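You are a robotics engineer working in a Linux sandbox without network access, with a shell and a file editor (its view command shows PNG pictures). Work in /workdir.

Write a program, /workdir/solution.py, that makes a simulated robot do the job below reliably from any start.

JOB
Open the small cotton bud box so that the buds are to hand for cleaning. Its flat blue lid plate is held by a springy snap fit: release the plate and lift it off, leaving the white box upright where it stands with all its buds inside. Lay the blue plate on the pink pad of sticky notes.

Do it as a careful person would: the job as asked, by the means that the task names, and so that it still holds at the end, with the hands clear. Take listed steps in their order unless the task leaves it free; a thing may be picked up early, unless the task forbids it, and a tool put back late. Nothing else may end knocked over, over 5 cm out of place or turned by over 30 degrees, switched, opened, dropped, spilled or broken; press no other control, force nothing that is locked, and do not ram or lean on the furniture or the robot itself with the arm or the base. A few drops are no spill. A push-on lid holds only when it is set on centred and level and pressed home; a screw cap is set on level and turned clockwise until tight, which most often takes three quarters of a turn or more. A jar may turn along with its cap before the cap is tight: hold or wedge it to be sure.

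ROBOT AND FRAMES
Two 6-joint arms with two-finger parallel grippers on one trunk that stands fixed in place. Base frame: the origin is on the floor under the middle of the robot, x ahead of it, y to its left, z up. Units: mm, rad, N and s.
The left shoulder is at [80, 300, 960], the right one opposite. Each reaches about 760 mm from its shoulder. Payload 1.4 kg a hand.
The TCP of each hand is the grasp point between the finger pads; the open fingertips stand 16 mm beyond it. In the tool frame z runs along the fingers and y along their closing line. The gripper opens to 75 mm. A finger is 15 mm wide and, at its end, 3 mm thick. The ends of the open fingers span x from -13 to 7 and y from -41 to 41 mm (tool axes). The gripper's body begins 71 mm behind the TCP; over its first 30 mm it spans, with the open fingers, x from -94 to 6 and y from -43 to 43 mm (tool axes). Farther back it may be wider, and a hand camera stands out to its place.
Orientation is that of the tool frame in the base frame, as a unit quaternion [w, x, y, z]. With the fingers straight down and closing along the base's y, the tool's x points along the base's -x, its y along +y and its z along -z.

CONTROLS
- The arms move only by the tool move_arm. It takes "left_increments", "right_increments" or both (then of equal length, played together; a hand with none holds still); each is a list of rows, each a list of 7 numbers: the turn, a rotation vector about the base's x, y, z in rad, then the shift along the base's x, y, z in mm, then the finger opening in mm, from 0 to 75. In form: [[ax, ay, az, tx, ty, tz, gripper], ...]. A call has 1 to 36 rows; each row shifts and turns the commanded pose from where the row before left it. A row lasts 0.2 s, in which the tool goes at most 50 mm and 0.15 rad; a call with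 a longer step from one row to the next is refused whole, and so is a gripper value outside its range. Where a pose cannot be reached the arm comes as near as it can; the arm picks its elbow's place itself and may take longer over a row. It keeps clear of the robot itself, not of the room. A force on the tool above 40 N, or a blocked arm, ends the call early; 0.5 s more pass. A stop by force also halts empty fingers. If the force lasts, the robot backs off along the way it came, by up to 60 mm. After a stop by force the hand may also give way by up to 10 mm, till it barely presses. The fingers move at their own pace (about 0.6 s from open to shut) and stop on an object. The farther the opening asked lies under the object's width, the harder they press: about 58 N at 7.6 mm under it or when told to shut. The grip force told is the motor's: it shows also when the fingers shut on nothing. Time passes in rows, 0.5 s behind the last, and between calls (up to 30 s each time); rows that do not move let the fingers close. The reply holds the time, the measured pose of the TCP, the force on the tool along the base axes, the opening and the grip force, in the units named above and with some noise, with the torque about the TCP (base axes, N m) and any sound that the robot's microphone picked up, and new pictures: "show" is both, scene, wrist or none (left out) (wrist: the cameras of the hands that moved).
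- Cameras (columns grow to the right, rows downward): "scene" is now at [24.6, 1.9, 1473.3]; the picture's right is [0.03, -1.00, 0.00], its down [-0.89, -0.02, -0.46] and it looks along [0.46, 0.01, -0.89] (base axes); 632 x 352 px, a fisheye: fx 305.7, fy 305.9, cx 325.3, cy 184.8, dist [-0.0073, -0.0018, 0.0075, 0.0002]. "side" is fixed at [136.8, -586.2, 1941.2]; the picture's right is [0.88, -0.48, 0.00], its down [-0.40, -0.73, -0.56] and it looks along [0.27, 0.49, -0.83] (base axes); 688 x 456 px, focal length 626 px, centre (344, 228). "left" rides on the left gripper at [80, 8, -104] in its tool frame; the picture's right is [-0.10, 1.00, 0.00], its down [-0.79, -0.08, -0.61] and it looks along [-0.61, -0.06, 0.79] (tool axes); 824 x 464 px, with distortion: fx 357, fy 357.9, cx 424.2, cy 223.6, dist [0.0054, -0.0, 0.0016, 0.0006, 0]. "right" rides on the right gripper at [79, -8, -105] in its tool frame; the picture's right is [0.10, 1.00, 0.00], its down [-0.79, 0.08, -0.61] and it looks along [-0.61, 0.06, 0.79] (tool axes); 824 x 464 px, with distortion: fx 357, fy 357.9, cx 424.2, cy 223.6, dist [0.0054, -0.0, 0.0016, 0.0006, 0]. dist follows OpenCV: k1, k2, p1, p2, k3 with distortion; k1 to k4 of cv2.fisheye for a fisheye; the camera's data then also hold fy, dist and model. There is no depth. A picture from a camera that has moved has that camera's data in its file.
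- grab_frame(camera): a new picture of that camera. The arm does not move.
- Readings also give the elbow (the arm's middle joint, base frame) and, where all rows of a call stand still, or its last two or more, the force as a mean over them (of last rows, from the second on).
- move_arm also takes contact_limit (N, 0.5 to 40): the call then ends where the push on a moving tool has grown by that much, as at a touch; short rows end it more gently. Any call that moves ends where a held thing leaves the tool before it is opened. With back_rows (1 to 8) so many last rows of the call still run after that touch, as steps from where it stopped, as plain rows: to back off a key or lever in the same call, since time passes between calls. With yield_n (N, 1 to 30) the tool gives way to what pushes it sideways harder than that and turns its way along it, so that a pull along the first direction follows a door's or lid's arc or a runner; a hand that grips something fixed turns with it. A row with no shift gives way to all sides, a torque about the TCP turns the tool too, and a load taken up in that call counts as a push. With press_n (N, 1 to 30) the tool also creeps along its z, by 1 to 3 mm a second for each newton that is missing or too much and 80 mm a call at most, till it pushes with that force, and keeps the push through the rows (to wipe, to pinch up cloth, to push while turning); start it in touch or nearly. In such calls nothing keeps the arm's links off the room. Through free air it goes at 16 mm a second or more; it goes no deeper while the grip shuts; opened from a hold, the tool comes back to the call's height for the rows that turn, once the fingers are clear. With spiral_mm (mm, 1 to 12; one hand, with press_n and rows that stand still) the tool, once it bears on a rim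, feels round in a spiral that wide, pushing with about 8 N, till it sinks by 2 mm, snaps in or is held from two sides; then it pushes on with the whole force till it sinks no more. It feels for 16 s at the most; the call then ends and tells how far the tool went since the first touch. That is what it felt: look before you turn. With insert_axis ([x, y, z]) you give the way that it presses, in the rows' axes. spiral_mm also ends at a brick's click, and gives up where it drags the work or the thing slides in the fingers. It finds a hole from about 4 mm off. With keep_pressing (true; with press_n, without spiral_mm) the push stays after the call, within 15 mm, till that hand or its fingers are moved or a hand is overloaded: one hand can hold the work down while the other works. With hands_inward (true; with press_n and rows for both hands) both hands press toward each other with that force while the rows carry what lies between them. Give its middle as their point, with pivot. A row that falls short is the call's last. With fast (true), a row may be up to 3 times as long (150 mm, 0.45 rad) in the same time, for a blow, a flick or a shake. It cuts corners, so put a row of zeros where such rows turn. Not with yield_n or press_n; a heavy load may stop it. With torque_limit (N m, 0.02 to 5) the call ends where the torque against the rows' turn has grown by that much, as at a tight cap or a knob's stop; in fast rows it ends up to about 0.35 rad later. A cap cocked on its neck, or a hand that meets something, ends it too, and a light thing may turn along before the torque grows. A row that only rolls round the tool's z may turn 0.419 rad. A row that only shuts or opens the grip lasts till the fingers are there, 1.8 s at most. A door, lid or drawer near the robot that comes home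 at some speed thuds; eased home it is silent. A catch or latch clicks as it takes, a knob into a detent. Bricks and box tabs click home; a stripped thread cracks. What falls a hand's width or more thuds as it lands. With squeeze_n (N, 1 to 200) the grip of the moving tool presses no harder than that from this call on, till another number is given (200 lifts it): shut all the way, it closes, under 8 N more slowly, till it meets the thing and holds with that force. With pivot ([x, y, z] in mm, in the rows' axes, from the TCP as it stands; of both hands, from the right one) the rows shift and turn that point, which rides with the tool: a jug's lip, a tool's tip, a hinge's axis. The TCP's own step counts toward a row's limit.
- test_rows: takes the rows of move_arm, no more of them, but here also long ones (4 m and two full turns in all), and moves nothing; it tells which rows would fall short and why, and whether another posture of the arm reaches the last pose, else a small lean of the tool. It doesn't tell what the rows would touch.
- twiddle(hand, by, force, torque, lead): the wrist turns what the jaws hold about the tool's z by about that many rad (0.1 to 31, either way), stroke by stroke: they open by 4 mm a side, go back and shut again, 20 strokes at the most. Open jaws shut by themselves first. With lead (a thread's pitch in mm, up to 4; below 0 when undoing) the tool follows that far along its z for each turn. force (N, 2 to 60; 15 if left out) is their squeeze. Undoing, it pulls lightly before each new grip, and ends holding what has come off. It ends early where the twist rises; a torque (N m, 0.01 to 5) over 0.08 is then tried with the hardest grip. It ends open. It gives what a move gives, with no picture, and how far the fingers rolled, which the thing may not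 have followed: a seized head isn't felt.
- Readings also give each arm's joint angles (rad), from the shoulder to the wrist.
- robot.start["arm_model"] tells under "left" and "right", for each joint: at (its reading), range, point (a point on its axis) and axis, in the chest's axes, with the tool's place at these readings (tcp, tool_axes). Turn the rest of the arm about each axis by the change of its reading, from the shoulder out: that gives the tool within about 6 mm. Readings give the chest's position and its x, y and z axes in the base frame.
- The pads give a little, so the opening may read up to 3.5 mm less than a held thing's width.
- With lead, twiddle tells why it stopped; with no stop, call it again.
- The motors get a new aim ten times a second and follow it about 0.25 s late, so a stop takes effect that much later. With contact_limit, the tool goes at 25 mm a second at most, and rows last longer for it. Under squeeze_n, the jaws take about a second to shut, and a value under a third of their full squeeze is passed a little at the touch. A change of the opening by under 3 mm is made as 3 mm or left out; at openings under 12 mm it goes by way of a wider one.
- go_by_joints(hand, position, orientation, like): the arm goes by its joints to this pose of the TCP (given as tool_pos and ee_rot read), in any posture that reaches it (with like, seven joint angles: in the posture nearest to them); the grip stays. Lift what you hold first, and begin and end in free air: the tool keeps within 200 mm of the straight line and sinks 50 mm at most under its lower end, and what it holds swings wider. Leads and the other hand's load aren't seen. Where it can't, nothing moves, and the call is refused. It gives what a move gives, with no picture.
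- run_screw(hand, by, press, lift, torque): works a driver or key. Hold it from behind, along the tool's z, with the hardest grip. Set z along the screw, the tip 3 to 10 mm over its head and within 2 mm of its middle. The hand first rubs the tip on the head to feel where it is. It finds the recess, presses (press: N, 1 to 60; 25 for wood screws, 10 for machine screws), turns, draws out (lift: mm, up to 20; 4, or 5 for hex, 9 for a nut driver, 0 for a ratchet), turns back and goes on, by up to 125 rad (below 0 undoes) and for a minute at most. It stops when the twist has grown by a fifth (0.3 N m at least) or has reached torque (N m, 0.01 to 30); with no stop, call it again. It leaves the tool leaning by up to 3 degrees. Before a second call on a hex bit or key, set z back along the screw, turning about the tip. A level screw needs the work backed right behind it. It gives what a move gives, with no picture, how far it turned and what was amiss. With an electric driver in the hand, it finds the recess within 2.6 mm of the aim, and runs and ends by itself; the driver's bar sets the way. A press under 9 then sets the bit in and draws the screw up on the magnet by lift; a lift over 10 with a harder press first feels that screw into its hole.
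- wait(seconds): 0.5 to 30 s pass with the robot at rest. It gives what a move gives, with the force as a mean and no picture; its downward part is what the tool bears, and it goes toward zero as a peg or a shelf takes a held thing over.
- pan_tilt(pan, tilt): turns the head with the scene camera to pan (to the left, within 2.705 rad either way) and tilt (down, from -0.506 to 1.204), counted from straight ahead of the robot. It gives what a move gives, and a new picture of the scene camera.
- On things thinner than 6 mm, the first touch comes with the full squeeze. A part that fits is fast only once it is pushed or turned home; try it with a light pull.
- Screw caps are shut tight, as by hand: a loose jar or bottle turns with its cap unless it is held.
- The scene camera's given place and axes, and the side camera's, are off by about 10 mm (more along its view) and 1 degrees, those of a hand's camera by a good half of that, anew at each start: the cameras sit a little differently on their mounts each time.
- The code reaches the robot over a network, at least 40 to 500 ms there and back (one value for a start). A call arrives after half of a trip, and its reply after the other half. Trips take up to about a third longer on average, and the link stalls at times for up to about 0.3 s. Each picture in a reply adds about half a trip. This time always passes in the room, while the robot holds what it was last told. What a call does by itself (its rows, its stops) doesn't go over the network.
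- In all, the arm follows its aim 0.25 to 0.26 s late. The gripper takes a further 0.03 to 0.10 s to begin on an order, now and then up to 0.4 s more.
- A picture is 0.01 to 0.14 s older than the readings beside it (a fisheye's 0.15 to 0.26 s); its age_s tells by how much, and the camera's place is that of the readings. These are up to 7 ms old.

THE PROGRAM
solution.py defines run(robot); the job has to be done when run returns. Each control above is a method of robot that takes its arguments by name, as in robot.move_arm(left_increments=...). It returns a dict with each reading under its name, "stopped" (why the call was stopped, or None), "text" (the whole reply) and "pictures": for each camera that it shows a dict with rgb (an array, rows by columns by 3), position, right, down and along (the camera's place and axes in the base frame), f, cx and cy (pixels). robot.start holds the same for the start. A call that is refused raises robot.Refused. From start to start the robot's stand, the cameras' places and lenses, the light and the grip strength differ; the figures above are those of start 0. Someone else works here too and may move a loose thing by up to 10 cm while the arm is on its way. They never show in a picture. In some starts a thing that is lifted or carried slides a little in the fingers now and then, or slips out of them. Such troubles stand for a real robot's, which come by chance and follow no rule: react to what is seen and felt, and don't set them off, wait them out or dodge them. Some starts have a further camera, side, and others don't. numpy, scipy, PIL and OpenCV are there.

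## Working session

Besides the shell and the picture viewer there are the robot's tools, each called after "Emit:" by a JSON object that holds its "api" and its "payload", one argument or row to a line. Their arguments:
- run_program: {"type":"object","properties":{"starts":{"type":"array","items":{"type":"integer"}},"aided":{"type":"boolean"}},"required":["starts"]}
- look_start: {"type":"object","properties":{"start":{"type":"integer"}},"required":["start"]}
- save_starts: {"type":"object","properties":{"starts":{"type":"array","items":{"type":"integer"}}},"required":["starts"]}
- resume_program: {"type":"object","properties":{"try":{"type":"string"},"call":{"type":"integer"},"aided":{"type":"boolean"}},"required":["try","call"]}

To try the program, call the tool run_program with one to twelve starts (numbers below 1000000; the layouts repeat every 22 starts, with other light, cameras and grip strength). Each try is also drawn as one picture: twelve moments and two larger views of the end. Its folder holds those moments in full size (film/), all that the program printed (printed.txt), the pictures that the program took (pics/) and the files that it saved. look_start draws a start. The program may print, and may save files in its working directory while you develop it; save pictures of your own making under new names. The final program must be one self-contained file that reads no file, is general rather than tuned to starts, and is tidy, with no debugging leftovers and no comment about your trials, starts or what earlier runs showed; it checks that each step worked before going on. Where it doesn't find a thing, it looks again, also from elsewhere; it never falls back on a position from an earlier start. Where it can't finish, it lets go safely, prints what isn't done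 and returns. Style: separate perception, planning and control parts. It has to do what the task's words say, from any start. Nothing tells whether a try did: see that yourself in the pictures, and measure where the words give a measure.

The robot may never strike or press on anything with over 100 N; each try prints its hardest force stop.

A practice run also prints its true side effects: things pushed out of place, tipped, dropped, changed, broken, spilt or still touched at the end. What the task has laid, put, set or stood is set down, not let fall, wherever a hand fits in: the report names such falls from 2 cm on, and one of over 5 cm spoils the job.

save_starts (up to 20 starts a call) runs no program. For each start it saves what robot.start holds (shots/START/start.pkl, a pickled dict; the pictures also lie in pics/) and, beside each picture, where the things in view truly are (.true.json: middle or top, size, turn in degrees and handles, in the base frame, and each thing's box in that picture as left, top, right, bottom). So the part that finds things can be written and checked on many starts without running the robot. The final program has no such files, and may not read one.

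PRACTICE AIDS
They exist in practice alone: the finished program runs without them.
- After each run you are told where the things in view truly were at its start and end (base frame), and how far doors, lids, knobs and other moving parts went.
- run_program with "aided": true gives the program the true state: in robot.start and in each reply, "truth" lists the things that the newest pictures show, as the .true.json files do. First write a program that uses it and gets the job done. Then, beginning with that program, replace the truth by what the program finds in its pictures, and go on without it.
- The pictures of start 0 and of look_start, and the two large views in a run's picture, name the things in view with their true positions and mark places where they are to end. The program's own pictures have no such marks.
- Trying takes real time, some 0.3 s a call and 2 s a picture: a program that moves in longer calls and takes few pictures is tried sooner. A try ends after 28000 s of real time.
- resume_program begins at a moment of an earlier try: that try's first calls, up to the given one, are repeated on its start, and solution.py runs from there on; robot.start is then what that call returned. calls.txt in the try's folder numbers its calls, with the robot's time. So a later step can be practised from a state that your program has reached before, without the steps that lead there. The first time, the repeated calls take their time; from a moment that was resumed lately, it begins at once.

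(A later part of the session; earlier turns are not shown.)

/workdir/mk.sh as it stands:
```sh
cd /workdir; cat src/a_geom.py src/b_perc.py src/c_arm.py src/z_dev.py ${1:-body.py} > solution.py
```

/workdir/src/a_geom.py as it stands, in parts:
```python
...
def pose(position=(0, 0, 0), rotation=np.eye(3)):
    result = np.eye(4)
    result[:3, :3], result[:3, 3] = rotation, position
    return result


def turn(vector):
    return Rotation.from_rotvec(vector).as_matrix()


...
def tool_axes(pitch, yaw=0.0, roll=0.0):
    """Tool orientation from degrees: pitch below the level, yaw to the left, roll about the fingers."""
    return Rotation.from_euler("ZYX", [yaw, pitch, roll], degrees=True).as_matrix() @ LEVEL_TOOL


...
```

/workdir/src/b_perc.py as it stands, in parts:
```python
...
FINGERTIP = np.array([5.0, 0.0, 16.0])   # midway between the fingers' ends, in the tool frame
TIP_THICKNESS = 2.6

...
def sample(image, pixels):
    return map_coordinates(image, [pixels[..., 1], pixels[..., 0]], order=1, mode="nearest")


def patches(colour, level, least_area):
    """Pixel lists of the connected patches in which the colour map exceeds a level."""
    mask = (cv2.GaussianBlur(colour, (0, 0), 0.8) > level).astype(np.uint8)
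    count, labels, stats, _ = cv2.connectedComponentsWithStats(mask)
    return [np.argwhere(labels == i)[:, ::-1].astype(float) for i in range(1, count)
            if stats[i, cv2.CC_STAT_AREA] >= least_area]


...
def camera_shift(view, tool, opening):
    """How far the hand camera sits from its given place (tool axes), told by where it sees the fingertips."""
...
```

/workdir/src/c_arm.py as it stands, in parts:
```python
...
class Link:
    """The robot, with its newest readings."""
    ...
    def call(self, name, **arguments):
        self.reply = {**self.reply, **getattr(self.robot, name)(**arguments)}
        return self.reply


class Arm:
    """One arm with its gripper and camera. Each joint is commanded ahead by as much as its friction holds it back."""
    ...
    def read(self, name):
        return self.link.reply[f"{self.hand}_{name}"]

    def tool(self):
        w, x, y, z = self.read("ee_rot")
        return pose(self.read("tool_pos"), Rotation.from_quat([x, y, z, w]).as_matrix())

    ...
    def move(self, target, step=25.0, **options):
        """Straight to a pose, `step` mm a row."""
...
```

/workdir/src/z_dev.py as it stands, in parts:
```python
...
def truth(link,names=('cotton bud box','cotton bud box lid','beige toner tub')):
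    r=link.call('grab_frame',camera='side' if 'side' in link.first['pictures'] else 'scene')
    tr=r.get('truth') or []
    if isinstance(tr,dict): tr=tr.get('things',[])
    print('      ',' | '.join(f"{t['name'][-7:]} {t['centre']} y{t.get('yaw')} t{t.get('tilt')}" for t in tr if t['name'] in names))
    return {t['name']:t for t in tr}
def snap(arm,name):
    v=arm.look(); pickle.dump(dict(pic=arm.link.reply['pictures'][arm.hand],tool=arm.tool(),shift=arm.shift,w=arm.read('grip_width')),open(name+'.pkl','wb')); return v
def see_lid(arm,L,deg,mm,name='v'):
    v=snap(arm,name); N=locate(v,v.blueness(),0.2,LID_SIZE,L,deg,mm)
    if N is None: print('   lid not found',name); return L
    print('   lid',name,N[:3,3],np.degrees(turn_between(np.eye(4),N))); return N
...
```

```bash
cd /workdir; cat >> src/b_perc.py <<'E'


def spot(view, colour, level, size):
    """Rough poses of all level plates of this size that the patches of a colour could be, the likeliest first."""
    eye, found = view.pose[:3, 3], []
    for pixels in patches(colour, level, 80):
        rays = view.rays(pixels)
        if rays[:, 2].max() > -0.08 or pixels.min() < 1 or np.any(pixels.max(0) > np.array(colour.shape[::-1]) - 2):
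            continue
        flat = np.float32(1000 * rays[:, :2] / -rays[:, 2:])
        middle, sides, angle = cv2.minAreaRect(flat)
        if sides[0] < sides[1]:
            sides, angle = sides[::-1], angle + 90
        solid = len(pixels) / (cv2.contourArea(cv2.convexHull(np.float32(pixels))) + 1)
        square = cv2.contourArea(cv2.convexHull(flat)) / (sides[0] * sides[1] + 1e-6)
        stretch = abs(np.log(sides[0] / (sides[1] + 1e-6) * size[1] / size[0]))
        if solid < 0.7 or square < 0.8 or stretch > 0.3:
            continue
        scale = np.sqrt(size[0] * size[1] / (sides[0] * sides[1]))
        period = 90 if size[0] == size[1] else 180
        yaw = np.radians((angle + period / 2) % period - period / 2)
        frame = pose(eye + scale * np.r_[middle, -1000], turn([0, 0, yaw]))
        if np.all((WORK_SPACE[0] < frame[:3, 3]) & (frame[:3, 3] < WORK_SPACE[1])):
            found.append((stretch - square - np.median(sample(colour, pixels)), frame))
    return [frame for _, frame in sorted(found, key=lambda entry: entry[0])]
E
sed -i 's/^TIP_THICKNESS = 2.6/TIP_THICKNESS = 2.6\nWORK_SPACE = np.array([[300, -550, 680], [950, 550, 1080]])/' src/b_perc.py
cat > body.py <<'E'
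def run(robot):
    link=Link(robot); A=Arm(link,'left'); B=Arm(link,'right')
    r=link.call('pan_tilt',pan=0.0,tilt=0.85); r=link.call('grab_frame',camera='scene')
    pickle.dump(dict(pic=r['pictures']['scene'],truth=r['truth']),open('scene.pkl','wb'))
    t=truth(link,('cotton bud box lid','sticky notes')); c=np.array(t['cotton bud box lid']['centre']); p=np.array(t['sticky notes']['centre']); L=pose(c+(0,0,2))
    for arm,s in ((A,1),(B,-1)):
        arm.move(pose((420,300*s,980),tool_axes(70)))
        arm.move(pose((560,230*s,1080),tool_axes(15,-10*s)))
        v=snap(arm,'cal'+arm.hand); sh=camera_shift(v,arm.tool(),arm.read('grip_width')); print(sh)
        if sh is not None: arm.shift=sh
    B.opening=0.
    R=tool_axes(12,48,75)
    B.move(L@pose(np.array([-70,-90,85])-R@[5,0,16],R)); LB=see_lid(B,L,4,25,'b0'); truth(link,('cotton bud box lid','sticky notes'))
    B.move(LB@pose(np.array([-55,-62,45])-R@[5,0,16],R)); LB=see_lid(B,LB,2,8,'b1'); truth(link,('cotton bud box lid','sticky notes'))
    B.move(LB@pose(np.array([-30,-150,45])-R@[5,0,16],R))
    A.move(L@pose((-150,0,110),tool_axes(42))); LA=see_lid(A,L,4,25,'a0'); truth(link,('cotton bud box lid','sticky notes'))
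    A.move(LA@pose((-115,0,65),tool_axes(36))); LA=see_lid(A,LA,2,8,'a1'); truth(link,('cotton bud box lid','sticky notes'))
    A.move(pose(p+(-45,0,150),tool_axes(50))); snap(A,'p0')
    A.move(pose(p+(-45,0,80),tool_axes(42))); snap(A,'p1'); truth(link,('cotton bud box lid','sticky notes'))
E
sh mk.sh
```

```text
(no output)
```

Emit:
{"api": "run_program", "payload": {
  "starts": [1,2,3,4,5,6,7,8],
  "aided": true
}}

```text
start 1: the program crashed; ended at 18 s after 16 calls; force stops 0; side effects: none; picture: runs/025_start1/film.png
truly, at the start (base frame, mm): cotton bud box middle [730.0, 20.0, 921.0], turned 0.0 degrees; black USB plug middle [593.0, 193.0, 804.0], turned -59.0 degrees; black USB lead middle [618.0, 361.0, 802.0]; inspection lamp switch middle [580.0, 540.0, 822.0], turned to 0.0 degrees (shut 0.0, open 14.0); white USB lead middle [574.0, 555.0, 809.0]; second white USB plug middle [694.0, 439.0, 804.0], turned -23.0 degrees; sticky notes middle [580.0, 20.0, 805.0], turned 0.0 degrees; inspection lamp middle [650.0, 573.0, 955.0], turned 20.0 degrees; dark grey laptop lid middle [715.0, 229.0, 627.0], turned to 92.0 degrees (shut 0.0, open 135.0); dark grey laptop middle [614.0, 230.0, 521.0], turned -90.0 degrees; toner tub lid middle [730.0, 20.0, 907.0], turned 0.0 degrees; cotton bud box lid middle [730.0, 20.0, 932.0], turned 0.0 degrees; beige toner tub middle [730.0, 20.0, 853.0], turned 0.0 degrees; second black USB plug middle [836.0, 284.0, 804.0], turned -42.0 degrees
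truly, at the end (base frame, mm): cotton bud box middle [730.0, 20.0, 921.0], turned 0.0 degrees; cotton bud box lid middle [730.0, 20.0, 932.0], turned 0.0 degrees; toner tub lid middle [730.0, 20.0, 907.0], turned 0.0 degrees; beige toner tub middle [730.0, 20.0, 853.0], turned 0.0 degrees; sticky notes middle [580.0, 20.0, 805.0], turned 0.0 degrees; black USB plug middle [593.0, 193.0, 804.0], turned -59.0 degrees; black USB lead middle [618.0, 361.0, 802.0]; inspection lamp middle [650.0, 573.0, 955.0], turned 20.0 degrees; second black USB plug middle [836.0, 284.0, 804.0], turned -42.0 degrees; pen pot middle [910.0, 200.0, 849.0], turned 0.0 degrees; white USB lead middle [574.0, 555.0, 809.0]
truly, parts that move: inspection lamp switch turns from 0 (shut) to 14 (open) degrees: 0 at the start, 0 to 0 on the way, 0 at the end; dark grey laptop lid turns from 0 (shut) to 135 (open) degrees: 92 at the start, 92 to 92 on the way, 92 at the end
       y notes [580.0, 20.0, 805.0] y0.0 t0 | box lid [730.0, 20.0, 932.0] y0.0 t0
[ 5.3  7.3 -4.3]
[ 2.3  1.3 -1.3]
   lid b0 [733.7  23.3 930.7] [0.8 0.8 1.4]
       box lid [730.0, 20.0, 932.0] y0.0 t0 | y notes [580.0, 20.0, 805.0] y0.0 t0
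   lid b1 [729.3  19.5 933.2] [0.8 1.3 1.8]
       box lid [730.0, 20.0, 932.0] y0.0 t0 | y notes [580.0, 20.0, 805.0] y0.0 t0
Traceback (most recent call last):
  File "solution.py", line 502, in run
    A.move(L@pose((-150,0,110),tool_axes(42))); LA=see_lid(A,L,4,25,'a0'); truth(link,('cotton bud box lid','sticky notes'))
    ~~~~~~^^^^^^^^^^^^^^^^^^^^^^^^^^^^^^^^^^^^
  File "solution.py", line 376, in move
    path = self.joint_path(target, step)
  File "solution.py", line 370, in joint_path
    raise Failure(f"the {self.hand} hand cannot reach {np.round(target[:3, 3])}")
<run_path>.Failure: the left hand cannot reach [ 580.   20. 1044.]

start 2: the program ran to its end; ended at 28 s after 27 calls; force stops 0; side effects: none; picture: runs/025_start2/film.png
truly, at the start (base frame, mm): cotton bud box middle [680.0, 20.0, 921.0], turned 0.0 degrees; black USB plug middle [543.0, 193.0, 804.0], turned -59.0 degrees; black USB lead middle [568.0, 361.0, 802.0]; inspection lamp switch middle [530.0, 540.0, 822.0], turned to 0.0 degrees (shut 0.0, open 14.0); second white USB plug middle [644.0, 439.0, 804.0], turned -23.0 degrees; white USB lead middle [524.0, 555.0, 809.0]; sticky notes middle [530.0, 20.0, 805.0], turned 0.0 degrees; inspection lamp middle [600.0, 573.0, 955.0], turned 20.0 degrees; second black USB plug middle [786.0, 284.0, 804.0], turned -42.0 degrees; toner tub lid middle [680.0, 20.0, 907.0], turned 0.0 degrees; beige toner tub middle [680.0, 20.0, 853.0], turned 0.0 degrees; cotton bud box lid middle [680.0, 20.0, 932.0], turned 0.0 degrees; dark grey laptop middle [564.0, 230.0, 521.0], turned -90.0 degrees; black laptop lid middle [568.0, 192.0, 510.0], turned to -0.0 degrees (shut 0.0, open 135.0); black laptop middle [568.0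, 192.0, 497.0], turned -91.0 degrees
truly, at the end (base frame, mm): cotton bud box middle [680.0, 20.0, 921.0], turned 0.0 degrees; sticky notes middle [530.0, 20.0, 805.0], turned 0.0 degrees; cotton bud box lid middle [680.0, 20.0, 932.0], turned 0.0 degrees; toner tub lid middle [680.0, 20.0, 907.0], turned 0.0 degrees; black USB plug middle [543.0, 193.0, 804.0], turned -59.0 degrees; beige toner tub middle [680.0, 20.0, 853.0], turned 0.0 degrees; black USB lead middle [568.0, 361.0, 802.0]; second black USB plug middle [786.0, 284.0, 804.0], turned -42.0 degrees; black laptop lid middle [568.0, 192.0, 510.0], turned to -0.0 degrees (shut 0.0, open 135.0); pen pot middle [860.0, 200.0, 849.0], turned 0.0 degrees; glue gun middle [632.0, -79.0, 505.0], turned 0.0 degrees; dark grey laptop middle [564.0, 230.0, 521.0], turned -90.0 degrees; black laptop middle [568.0, 192.0, 497.0], turned -91.0 degrees; second white USB plug middle [644.0, 439.0, 804.0], turned -23.0 degrees
truly, parts that move: inspection lamp switch turns from 0 (shut) to 14 (open) degrees: 0 at the start, 0 to 0 on the way, 0 at the end; black laptop lid turns from 0 (shut) to 135 (open) degrees: -0 at the start, -0 to -0 on the way, -0 at the end
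       y notes [530.0, 20.0, 805.0] y0.0 t0 | box lid [680.0, 20.0, 932.0] y0.0 t0
[ 2.6  6.8 -1.4]
[-4.7 -2.6 -1.1]
   lid b0 [686.9  25.3 935.8] [-0.9 -1.9  0.3]
       box lid [680.0, 20.0, 932.0] y0.0 t0 | y notes [530.0, 20.0, 805.0] y0.0 t0
   lid b1 [683.4  25.1 937.3] [-0.7 -1.9  0.4]
       box lid [680.0, 20.0, 932.0] y0.0 t0 | y notes [530.0, 20.0, 805.0] y0.0 t0
   lid a0 [689.1   6.3 955.9] [-3.4 -3.9  0.2]
       box lid [680.0, 20.0, 932.0] y0.0 t0 | y notes [530.0, 20.0, 805.0] y0.0 t0
   lid a1 [686.3  11.4 956.7] [-3.5 -4.1  0.5]
       box lid [680.0, 20.0, 932.0] y0.0 t0 | y notes [530.0, 20.0, 805.0] y0.0 t0
       y notes [530.0, 20.0, 805.0] y0.0 t0 | box lid [680.0, 20.0, 932.0] y0.0 t0

start 3: the program ran to its end; ended at 32 s after 27 calls; force stops 0; side effects: none; picture: runs/025_start3/film.png
truly, at the start (base frame, mm): cotton bud box middle [680.0, 70.0, 921.0], turned 0.0 degrees; black USB plug middle [543.0, 243.0, 804.0], turned -59.0 degrees; black USB lead middle [568.0, 411.0, 802.0]; sticky notes middle [530.0, 70.0, 805.0], turned 0.0 degrees; second white USB plug middle [644.0, 489.0, 804.0], turned -23.0 degrees; inspection lamp switch middle [530.0, 590.0, 822.0], turned to 0.0 degrees (shut 0.0, open 14.0); white USB lead middle [524.0, 605.0, 809.0]; toner tub lid middle [680.0, 70.0, 907.0], turned 0.0 degrees; cotton bud box lid middle [680.0, 70.0, 932.0], turned 0.0 degrees; beige toner tub middle [680.0, 70.0, 853.0], turned 0.0 degrees; inspection lamp middle [600.0, 623.0, 955.0], turned 20.0 degrees; second black USB plug middle [786.0, 334.0, 804.0], turned -42.0 degrees; dark grey laptop middle [564.0, 280.0, 521.0], turned -90.0 degrees; black laptop lid middle [568.0, 242.0, 510.0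], turned to -0.0 degrees (shut 0.0, open 135.0); black laptop middle [568.0, 242.0, 497.0], turned -91.0 degrees
truly, at the end (base frame, mm): cotton bud box middle [680.0, 70.0, 921.0], turned 0.0 degrees; sticky notes middle [530.0, 70.0, 805.0], turned 0.0 degrees; cotton bud box lid middle [680.0, 70.0, 932.0], turned 0.0 degrees; toner tub lid middle [680.0, 70.0, 907.0], turned 0.0 degrees; black USB plug middle [543.0, 243.0, 804.0], turned -59.0 degrees; beige toner tub middle [680.0, 70.0, 853.0], turned 0.0 degrees; black USB lead middle [568.0, 411.0, 802.0]; second black USB plug middle [786.0, 334.0, 804.0], turned -42.0 degrees; pen pot middle [860.0, 250.0, 849.0], turned 0.0 degrees; black laptop lid middle [568.0, 242.0, 510.0], turned to -0.0 degrees (shut 0.0, open 135.0); glue gun middle [632.0, -29.0, 505.0], turned 0.0 degrees; dark grey laptop middle [564.0, 280.0, 521.0], turned -90.0 degrees; black laptop middle [568.0, 242.0, 497.0], turned -91.0 degrees; second white USB plug middle [644.0, 489.0, 804.0], turned -23.0 degrees
truly, parts that move: inspection lamp switch turns from 0 (shut) to 14 (open) degrees: 0 at the start, 0 to 0 on the way, 0 at the end; black laptop lid turns from 0 (shut) to 135 (open) degrees: -0 at the start, -0 to -0 on the way, -0 at the end
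       y notes [530.0, 70.0, 805.0] y0.0 t0 | box lid [680.0, 70.0, 932.0] y0.0 t0
[-3.2  7.8  3.3]
[-4.3  0.5 11.6]
   lid not found b0
       box lid [680.0, 70.0, 932.0] y0.0 t0 | y notes [530.0, 70.0, 805.0] y0.0 t0
   lid b1 [677.7  68.1 935.6] [1.9 1.7 2.2]
       box lid [680.0, 70.0, 932.0] y0.0 t0 | y notes [530.0, 70.0, 805.0] y0.0 t0
   lid a0 [686.9  65.9 938.1] [-5.5 -0.5  3.8]
       box lid [680.0, 70.0, 932.0] y0.0 t0 | y notes [530.0, 70.0, 805.0] y0.0 t0
   lid a1 [687.2  68.5 939.8] [-6.  -0.8  3.6]
       box lid [680.0, 70.0, 932.0] y0.0 t0 | y notes [530.0, 70.0, 805.0] y0.0 t0
       y notes [530.0, 70.0, 805.0] y0.0 t0 | box lid [680.0, 70.0, 932.0] y0.0 t0

start 4: the program crashed; ended at 18 s after 16 calls; force stops 0; side effects: none; picture: runs/025_start4/film.png
truly, at the start (base frame, mm): cotton bud box middle [730.0, 20.0, 921.0], turned 0.0 degrees; black USB plug middle [593.0, 193.0, 804.0], turned -59.0 degrees; black USB lead middle [618.0, 361.0, 802.0]; inspection lamp switch middle [580.0, 540.0, 822.0], turned to 0.0 degrees (shut 0.0, open 14.0); white USB lead middle [574.0, 555.0, 809.0]; second white USB plug middle [694.0, 439.0, 804.0], turned -23.0 degrees; sticky notes middle [580.0, 20.0, 805.0], turned 0.0 degrees; inspection lamp middle [650.0, 573.0, 955.0], turned 20.0 degrees; dark grey laptop lid middle [715.0, 229.0, 627.0], turned to 92.0 degrees (shut 0.0, open 135.0); dark grey laptop middle [614.0, 230.0, 521.0], turned -90.0 degrees; toner tub lid middle [730.0, 20.0, 907.0], turned 0.0 degrees; beige toner tub middle [730.0, 20.0, 853.0], turned 0.0 degrees; cotton bud box lid middle [730.0, 20.0, 932.0], turned 0.0 degrees; second black USB plug middle [836.0, 284.0, 804.0], turned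 -42.0 degrees; black laptop lid middle [618.0, 192.0, 510.0], turned to -0.0 degrees (shut 0.0, open 135.0)
truly, at the end (base frame, mm): cotton bud box middle [730.0, 20.0, 921.0], turned 0.0 degrees; cotton bud box lid middle [730.0, 20.0, 932.0], turned 0.0 degrees; toner tub lid middle [730.0, 20.0, 907.0], turned 0.0 degrees; beige toner tub middle [730.0, 20.0, 853.0], turned 0.0 degrees; black USB plug middle [593.0, 193.0, 804.0], turned -59.0 degrees; sticky notes middle [580.0, 20.0, 805.0], turned 0.0 degrees; black USB lead middle [618.0, 361.0, 802.0]; second white USB plug middle [694.0, 439.0, 804.0], turned -23.0 degrees; second black USB plug middle [836.0, 284.0, 804.0], turned -42.0 degrees; inspection lamp middle [650.0, 573.0, 955.0], turned 20.0 degrees; pen pot middle [910.0, 200.0, 849.0], turned 0.0 degrees; white USB lead middle [574.0, 555.0, 809.0]
truly, parts that move: inspection lamp switch turns from 0 (shut) to 14 (open) degrees: 0 at the start, 0 to 0 on the way, 0 at the end; dark grey laptop lid turns from 0 (shut) to 135 (open) degrees: 92 at the start, 92 to 92 on the way, 92 at the end; black laptop lid turns from 0 (shut) to 135 (open) degrees: -0 at the start, -0 to -0 on the way, -0 at the end
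       y notes [580.0, 20.0, 805.0] y0.0 t0 | box lid [730.0, 20.0, 932.0] y0.0 t0
[ 4.5  0.6 -0. ]
[  2.6   9.7 -10.6]
   lid b0 [733.3  23.6 936.8] [-0.2 -0.6  0.7]
       box lid [730.0, 20.0, 932.0] y0.0 t0 | y notes [580.0, 20.0, 805.0] y0.0 t0
   lid b1 [730.6  23.  938.3] [-0.3 -0.7  0.7]
       box lid [730.0, 20.0, 932.0] y0.0 t0 | y notes [580.0, 20.0, 805.0] y0.0 t0
Traceback (most recent call last):
  File "solution.py", line 502, in run
    A.move(L@pose((-150,0,110),tool_axes(42))); LA=see_lid(A,L,4,25,'a0'); truth(link,('cotton bud box lid','sticky notes'))
    ~~~~~~^^^^^^^^^^^^^^^^^^^^^^^^^^^^^^^^^^^^
  File "solution.py", line 376, in move
    path = self.joint_path(target, step)
  File "solution.py", line 370, in joint_path
    raise Failure(f"the {self.hand} hand cannot reach {np.round(target[:3, 3])}")
<run_path>.Failure: the left hand cannot reach [ 580.   20. 1044.]

start 5: the program ran to its end; ended at 30 s after 27 calls; force stops 0; side effects: none; picture: runs/025_start5/film.png
truly, at the start (base frame, mm): cotton bud box middle [680.0, 20.0, 921.0], turned 0.0 degrees; black USB plug middle [543.0, 193.0, 804.0], turned -59.0 degrees; black USB lead middle [568.0, 361.0, 802.0]; inspection lamp switch middle [530.0, 540.0, 822.0], turned to 0.0 degrees (shut 0.0, open 14.0); second white USB plug middle [644.0, 439.0, 804.0], turned -23.0 degrees; white USB lead middle [524.0, 555.0, 809.0]; sticky notes middle [530.0, 20.0, 805.0], turned 0.0 degrees; inspection lamp middle [600.0, 573.0, 955.0], turned 20.0 degrees; second black USB plug middle [786.0, 284.0, 804.0], turned -42.0 degrees; toner tub lid middle [680.0, 20.0, 907.0], turned 0.0 degrees; cotton bud box lid middle [680.0, 20.0, 932.0], turned 0.0 degrees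; beige toner tub middle [680.0, 20.0, 853.0], turned 0.0 degrees; dark grey laptop middle [564.0, 230.0, 521.0], turned -90.0 degrees; black laptop lid middle [568.0, 192.0, 510.0], turned to -0.0 degrees (shut 0.0, open 135.0); black laptop middle [568.0, 192.0, 497.0], turned -91.0 degrees
truly, at the end (base frame, mm): cotton bud box middle [680.0, 20.0, 921.0], turned 0.0 degrees; sticky notes middle [530.0, 20.0, 805.0], turned 0.0 degrees; cotton bud box lid middle [680.0, 20.0, 932.0], turned 0.0 degrees; toner tub lid middle [680.0, 20.0, 907.0], turned 0.0 degrees; black USB plug middle [543.0, 193.0, 804.0], turned -59.0 degrees; beige toner tub middle [680.0, 20.0, 853.0], turned 0.0 degrees; black USB lead middle [568.0, 361.0, 802.0]; second black USB plug middle [786.0, 284.0, 804.0], turned -42.0 degrees; black laptop lid middle [568.0, 192.0, 510.0], turned to -0.0 degrees (shut 0.0, open 135.0); pen pot middle [860.0, 200.0, 849.0], turned 0.0 degrees; glue gun middle [632.0, -79.0, 505.0], turned 0.0 degrees; dark grey laptop middle [564.0, 230.0, 521.0], turned -90.0 degrees; black laptop middle [568.0, 192.0, 497.0], turned -91.0 degrees
truly, parts that move: inspection lamp switch turns from 0 (shut) to 14 (open) degrees: 0 at the start, 0 to 0 on the way, 0 at the end; black laptop lid turns from 0 (shut) to 135 (open) degrees: -0 at the start, -0 to -0 on the way, -0 at the end
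       y notes [530.0, 20.0, 805.0] y0.0 t0 | box lid [680.0, 20.0, 932.0] y0.0 t0
[-8.8  2.  14.3]
[ 5.8  3.8 -1.5]
   lid b0 [683.4  21.7 935.7] [ 0.3 -0.   0.3]
       box lid [680.0, 20.0, 932.0] y0.0 t0 | y notes [530.0, 20.0, 805.0] y0.0 t0
   lid b1 [680.8  20.9 936.6] [ 0.2 -0.1  0.2]
       box lid [680.0, 20.0, 932.0] y0.0 t0 | y notes [530.0, 20.0, 805.0] y0.0 t0
   lid a0 [686.   16.1 934.8] [-0.2 -0.3 -0.9]
       box lid [680.0, 20.0, 932.0] y0.0 t0 | y notes [530.0, 20.0, 805.0] y0.0 t0
   lid a1 [687.2  19.1 935.8] [-0.1 -0.4 -0.6]
       box lid [680.0, 20.0, 932.0] y0.0 t0 | y notes [530.0, 20.0, 805.0] y0.0 t0
       y notes [530.0, 20.0, 805.0] y0.0 t0 | box lid [680.0, 20.0, 932.0] y0.0 t0

start 6: the program ran to its end; ended at 26 s after 27 calls; force stops 0; side effects: none; picture: runs/025_start6/film.png
truly, at the start (base frame, mm): cotton bud box middle [680.0, 70.0, 921.0], turned 0.0 degrees; black USB plug middle [543.0, 243.0, 804.0], turned -59.0 degrees; black USB lead middle [568.0, 411.0, 802.0]; sticky notes middle [530.0, 70.0, 805.0], turned 0.0 degrees; second white USB plug middle [644.0, 489.0, 804.0], turned -23.0 degrees; inspection lamp switch middle [530.0, 590.0, 822.0], turned to 0.0 degrees (shut 0.0, open 14.0); white USB lead middle [524.0, 605.0, 809.0]; inspection lamp middle [600.0, 623.0, 955.0], turned 20.0 degrees; toner tub lid middle [680.0, 70.0, 907.0], turned 0.0 degrees; cotton bud box lid middle [680.0, 70.0, 932.0], turned 0.0 degrees; beige toner tub middle [680.0, 70.0, 853.0], turned 0.0 degrees; second black USB plug middle [786.0, 334.0, 804.0], turned -42.0 degrees; dark grey laptop middle [564.0, 280.0, 521.0], turned -90.0 degrees; black laptop lid middle [568.0, 242.0, 510.0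], turned to -0.0 degrees (shut 0.0, open 135.0); black laptop middle [568.0, 242.0, 497.0], turned -91.0 degrees
truly, at the end (base frame, mm): cotton bud box middle [680.0, 70.0, 921.0], turned 0.0 degrees; sticky notes middle [530.0, 70.0, 805.0], turned 0.0 degrees; cotton bud box lid middle [680.0, 70.0, 932.0], turned 0.0 degrees; toner tub lid middle [680.0, 70.0, 907.0], turned 0.0 degrees; beige toner tub middle [680.0, 70.0, 853.0], turned 0.0 degrees; black USB plug middle [543.0, 243.0, 804.0], turned -59.0 degrees; black USB lead middle [568.0, 411.0, 802.0]; second black USB plug middle [786.0, 334.0, 804.0], turned -42.0 degrees; pen pot middle [860.0, 250.0, 849.0], turned 0.0 degrees; glue gun middle [632.0, -29.0, 505.0], turned 0.0 degrees; black laptop lid middle [568.0, 242.0, 510.0], turned to -0.0 degrees (shut 0.0, open 135.0); dark grey laptop middle [564.0, 280.0, 521.0], turned -90.0 degrees; black laptop middle [568.0, 242.0, 497.0], turned -91.0 degrees
truly, parts that move: inspection lamp switch turns from 0 (shut) to 14 (open) degrees: 0 at the start, 0 to 0 on the way, 0 at the end; black laptop lid turns from 0 (shut) to 135 (open) degrees: -0 at the start, -0 to -0 on the way, -0 at the end
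       y notes [530.0, 70.0, 805.0] y0.0 t0 | box lid [680.0, 70.0, 932.0] y0.0 t0
[-2.5 -0.2 -3. ]
[ 5.6  2.7 -3.3]
   lid b0 [686.2  71.2 929.3] [-1.1  0.  -0. ]
       box lid [680.0, 70.0, 932.0] y0.0 t0 | y notes [530.0, 70.0, 805.0] y0.0 t0
   lid b1 [684.1  72.  930.4] [-1.2 -0.1 -0. ]
       box lid [680.0, 70.0, 932.0] y0.0 t0 | y notes [530.0, 70.0, 805.0] y0.0 t0
   lid a0 [687.5  71.  926.1] [ 1.9  0.8 -2. ]
       box lid [680.0, 70.0, 932.0] y0.0 t0 | y notes [530.0, 70.0, 805.0] y0.0 t0
   lid a1 [689.3  73.2 927.9] [ 2.   0.6 -1.6]
       box lid [680.0, 70.0, 932.0] y0.0 t0 | y notes [530.0, 70.0, 805.0] y0.0 t0
       y notes [530.0, 70.0, 805.0] y0.0 t0 | box lid [680.0, 70.0, 932.0] y0.0 t0

start 7: the program crashed; ended at 19 s after 16 calls; force stops 0; side effects: none; picture: runs/025_start7/film.png
truly, at the start (base frame, mm): cotton bud box middle [730.0, 20.0, 921.0], turned 0.0 degrees; black USB plug middle [593.0, 193.0, 804.0], turned -59.0 degrees; black USB lead middle [618.0, 361.0, 802.0]; inspection lamp switch middle [580.0, 540.0, 822.0], turned to 0.0 degrees (shut 0.0, open 14.0); white USB lead middle [574.0, 555.0, 809.0]; second white USB plug middle [694.0, 439.0, 804.0], turned -23.0 degrees; sticky notes middle [580.0, 20.0, 805.0], turned 0.0 degrees; inspection lamp middle [650.0, 573.0, 955.0], turned 20.0 degrees; dark grey laptop lid middle [715.0, 229.0, 627.0], turned to 92.0 degrees (shut 0.0, open 135.0); dark grey laptop middle [614.0, 230.0, 521.0], turned -90.0 degrees; toner tub lid middle [730.0, 20.0, 907.0], turned 0.0 degrees; beige toner tub middle [730.0, 20.0, 853.0], turned 0.0 degrees; cotton bud box lid middle [730.0, 20.0, 932.0], turned 0.0 degrees; second black USB plug middle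 [836.0, 284.0, 804.0], turned -42.0 degrees; black laptop lid middle [618.0, 192.0, 510.0], turned to -0.0 degrees (shut 0.0, open 135.0)
truly, at the end (base frame, mm): cotton bud box middle [730.0, 20.0, 921.0], turned 0.0 degrees; cotton bud box lid middle [730.0, 20.0, 932.0], turned 0.0 degrees; toner tub lid middle [730.0, 20.0, 907.0], turned 0.0 degrees; beige toner tub middle [730.0, 20.0, 853.0], turned 0.0 degrees; sticky notes middle [580.0, 20.0, 805.0], turned 0.0 degrees; black USB plug middle [593.0, 193.0, 804.0], turned -59.0 degrees; black USB lead middle [618.0, 361.0, 802.0]; second white USB plug middle [694.0, 439.0, 804.0], turned -23.0 degrees; inspection lamp middle [650.0, 573.0, 955.0], turned 20.0 degrees; second black USB plug middle [836.0, 284.0, 804.0], turned -42.0 degrees; white USB lead middle [574.0, 555.0, 809.0]; pen pot middle [910.0, 200.0, 849.0], turned 0.0 degrees
truly, parts that move: inspection lamp switch turns from 0 (shut) to 14 (open) degrees: 0 at the start, 0 to 0 on the way, 0 at the end; dark grey laptop lid turns from 0 (shut) to 135 (open) degrees: 92 at the start, 92 to 92 on the way, 92 at the end; black laptop lid turns from 0 (shut) to 135 (open) degrees: -0 at the start, -0 to -0 on the way, -0 at the end
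       y notes [580.0, 20.0, 805.0] y0.0 t0 | box lid [730.0, 20.0, 932.0] y0.0 t0
[ 2.7 -0.2  3.6]
[ 8.4 -1.9  0.7]
   lid b0 [737.2  20.  926. ] [-0.7  0.7 -0.1]
       box lid [730.0, 20.0, 932.0] y0.0 t0 | y notes [580.0, 20.0, 805.0] y0.0 t0
   lid b1 [735.4  20.4 926.6] [-0.9  0.6 -0.1]
       box lid [730.0, 20.0, 932.0] y0.0 t0 | y notes [580.0, 20.0, 805.0] y0.0 t0
Traceback (most recent call last):
  File "solution.py", line 502, in run
    A.move(L@pose((-150,0,110),tool_axes(42))); LA=see_lid(A,L,4,25,'a0'); truth(link,('cotton bud box lid','sticky notes'))
    ~~~~~~^^^^^^^^^^^^^^^^^^^^^^^^^^^^^^^^^^^^
  File "solution.py", line 376, in move
    path = self.joint_path(target, step)
  File "solution.py", line 370, in joint_path
    raise Failure(f"the {self.hand} hand cannot reach {np.round(target[:3, 3])}")
<run_path>.Failure: the left hand cannot reach [ 580.   20. 1044.]

start 8: the program ran to its end; ended at 37 s after 27 calls; force stops 0; side effects: none; picture: runs/025_start8/film.png
truly, at the start (base frame, mm): cotton bud box middle [680.0, 20.0, 921.0], turned 0.0 degrees; black USB plug middle [543.0, 193.0, 804.0], turned -59.0 degrees; black USB lead middle [568.0, 361.0, 802.0]; inspection lamp switch middle [530.0, 540.0, 822.0], turned to 0.0 degrees (shut 0.0, open 14.0); second white USB plug middle [644.0, 439.0, 804.0], turned -23.0 degrees; white USB lead middle [524.0, 555.0, 809.0]; sticky notes middle [530.0, 20.0, 805.0], turned 0.0 degrees; inspection lamp middle [600.0, 573.0, 955.0], turned 20.0 degrees; second black USB plug middle [786.0, 284.0, 804.0], turned -42.0 degrees; toner tub lid middle [680.0, 20.0, 907.0], turned 0.0 degrees; cotton bud box lid middle [680.0, 20.0, 932.0], turned 0.0 degrees;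 beige toner tub middle [680.0, 20.0, 853.0], turned 0.0 degrees; dark grey laptop middle [564.0, 230.0, 521.0], turned -90.0 degrees; black laptop lid middle [568.0, 192.0, 510.0], turned to -0.0 degrees (shut 0.0, open 135.0); black laptop middle [568.0, 192.0, 497.0], turned -91.0 degrees
truly, at the end (base frame, mm): cotton bud box middle [680.0, 20.0, 921.0], turned 0.0 degrees; sticky notes middle [530.0, 20.0, 805.0], turned 0.0 degrees; cotton bud box lid middle [680.0, 20.0, 932.0], turned 0.0 degrees; toner tub lid middle [680.0, 20.0, 907.0], turned 0.0 degrees; beige toner tub middle [680.0, 20.0, 853.0], turned 0.0 degrees; black USB plug middle [543.0, 193.0, 804.0], turned -59.0 degrees; black USB lead middle [568.0, 361.0, 802.0]; second black USB plug middle [786.0, 284.0, 804.0], turned -42.0 degrees; pen pot middle [860.0, 200.0, 849.0], turned 0.0 degrees; glue gun middle [632.0, -79.0, 505.0], turned 0.0 degrees; black laptop lid middle [568.0, 192.0, 510.0], turned to -0.0 degrees (shut 0.0, open 135.0); dark grey laptop middle [564.0, 230.0, 521.0], turned -90.0 degrees; black laptop middle [568.0, 192.0, 497.0], turned -91.0 degrees
truly, parts that move: inspection lamp switch turns from 0 (shut) to 14 (open) degrees: 0 at the start, 0 to 0 on the way, 0 at the end; black laptop lid turns from 0 (shut) to 135 (open) degrees: -0 at the start, -0 to -0 on the way, -0 at the end
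       y notes [530.0, 20.0, 805.0] y0.0 t0 | box lid [680.0, 20.0, 932.0] y0.0 t0
[-8.9 -0.8 -0.5]
[-2.  -3.7 -1.1]
   lid b0 [684.7  23.2 930.8] [-0.6 -0.7  1.1]
       box lid [680.0, 20.0, 932.0] y0.0 t0 | y notes [530.0, 20.0, 805.0] y0.0 t0
   lid b1 [682.3  21.6 932.4] [-0.5 -0.6  1.3]
       box lid [680.0, 20.0, 932.0] y0.0 t0 | y notes [530.0, 20.0, 805.0] y0.0 t0
   lid a0 [685.9  18.1 923.3] [ 0.3  1.5 -2. ]
       box lid [680.0, 20.0, 932.0] y0.0 t0 | y notes [530.0, 20.0, 805.0] y0.0 t0
   lid a1 [688.2  21.1 926. ] [ 0.4  1.4 -2. ]
       box lid [680.0, 20.0, 932.0] y0.0 t0 | y notes [530.0, 20.0, 805.0] y0.0 t0
       y notes [530.0, 20.0, 805.0] y0.0 t0 | box lid [680.0, 20.0, 932.0] y0.0 t0
```

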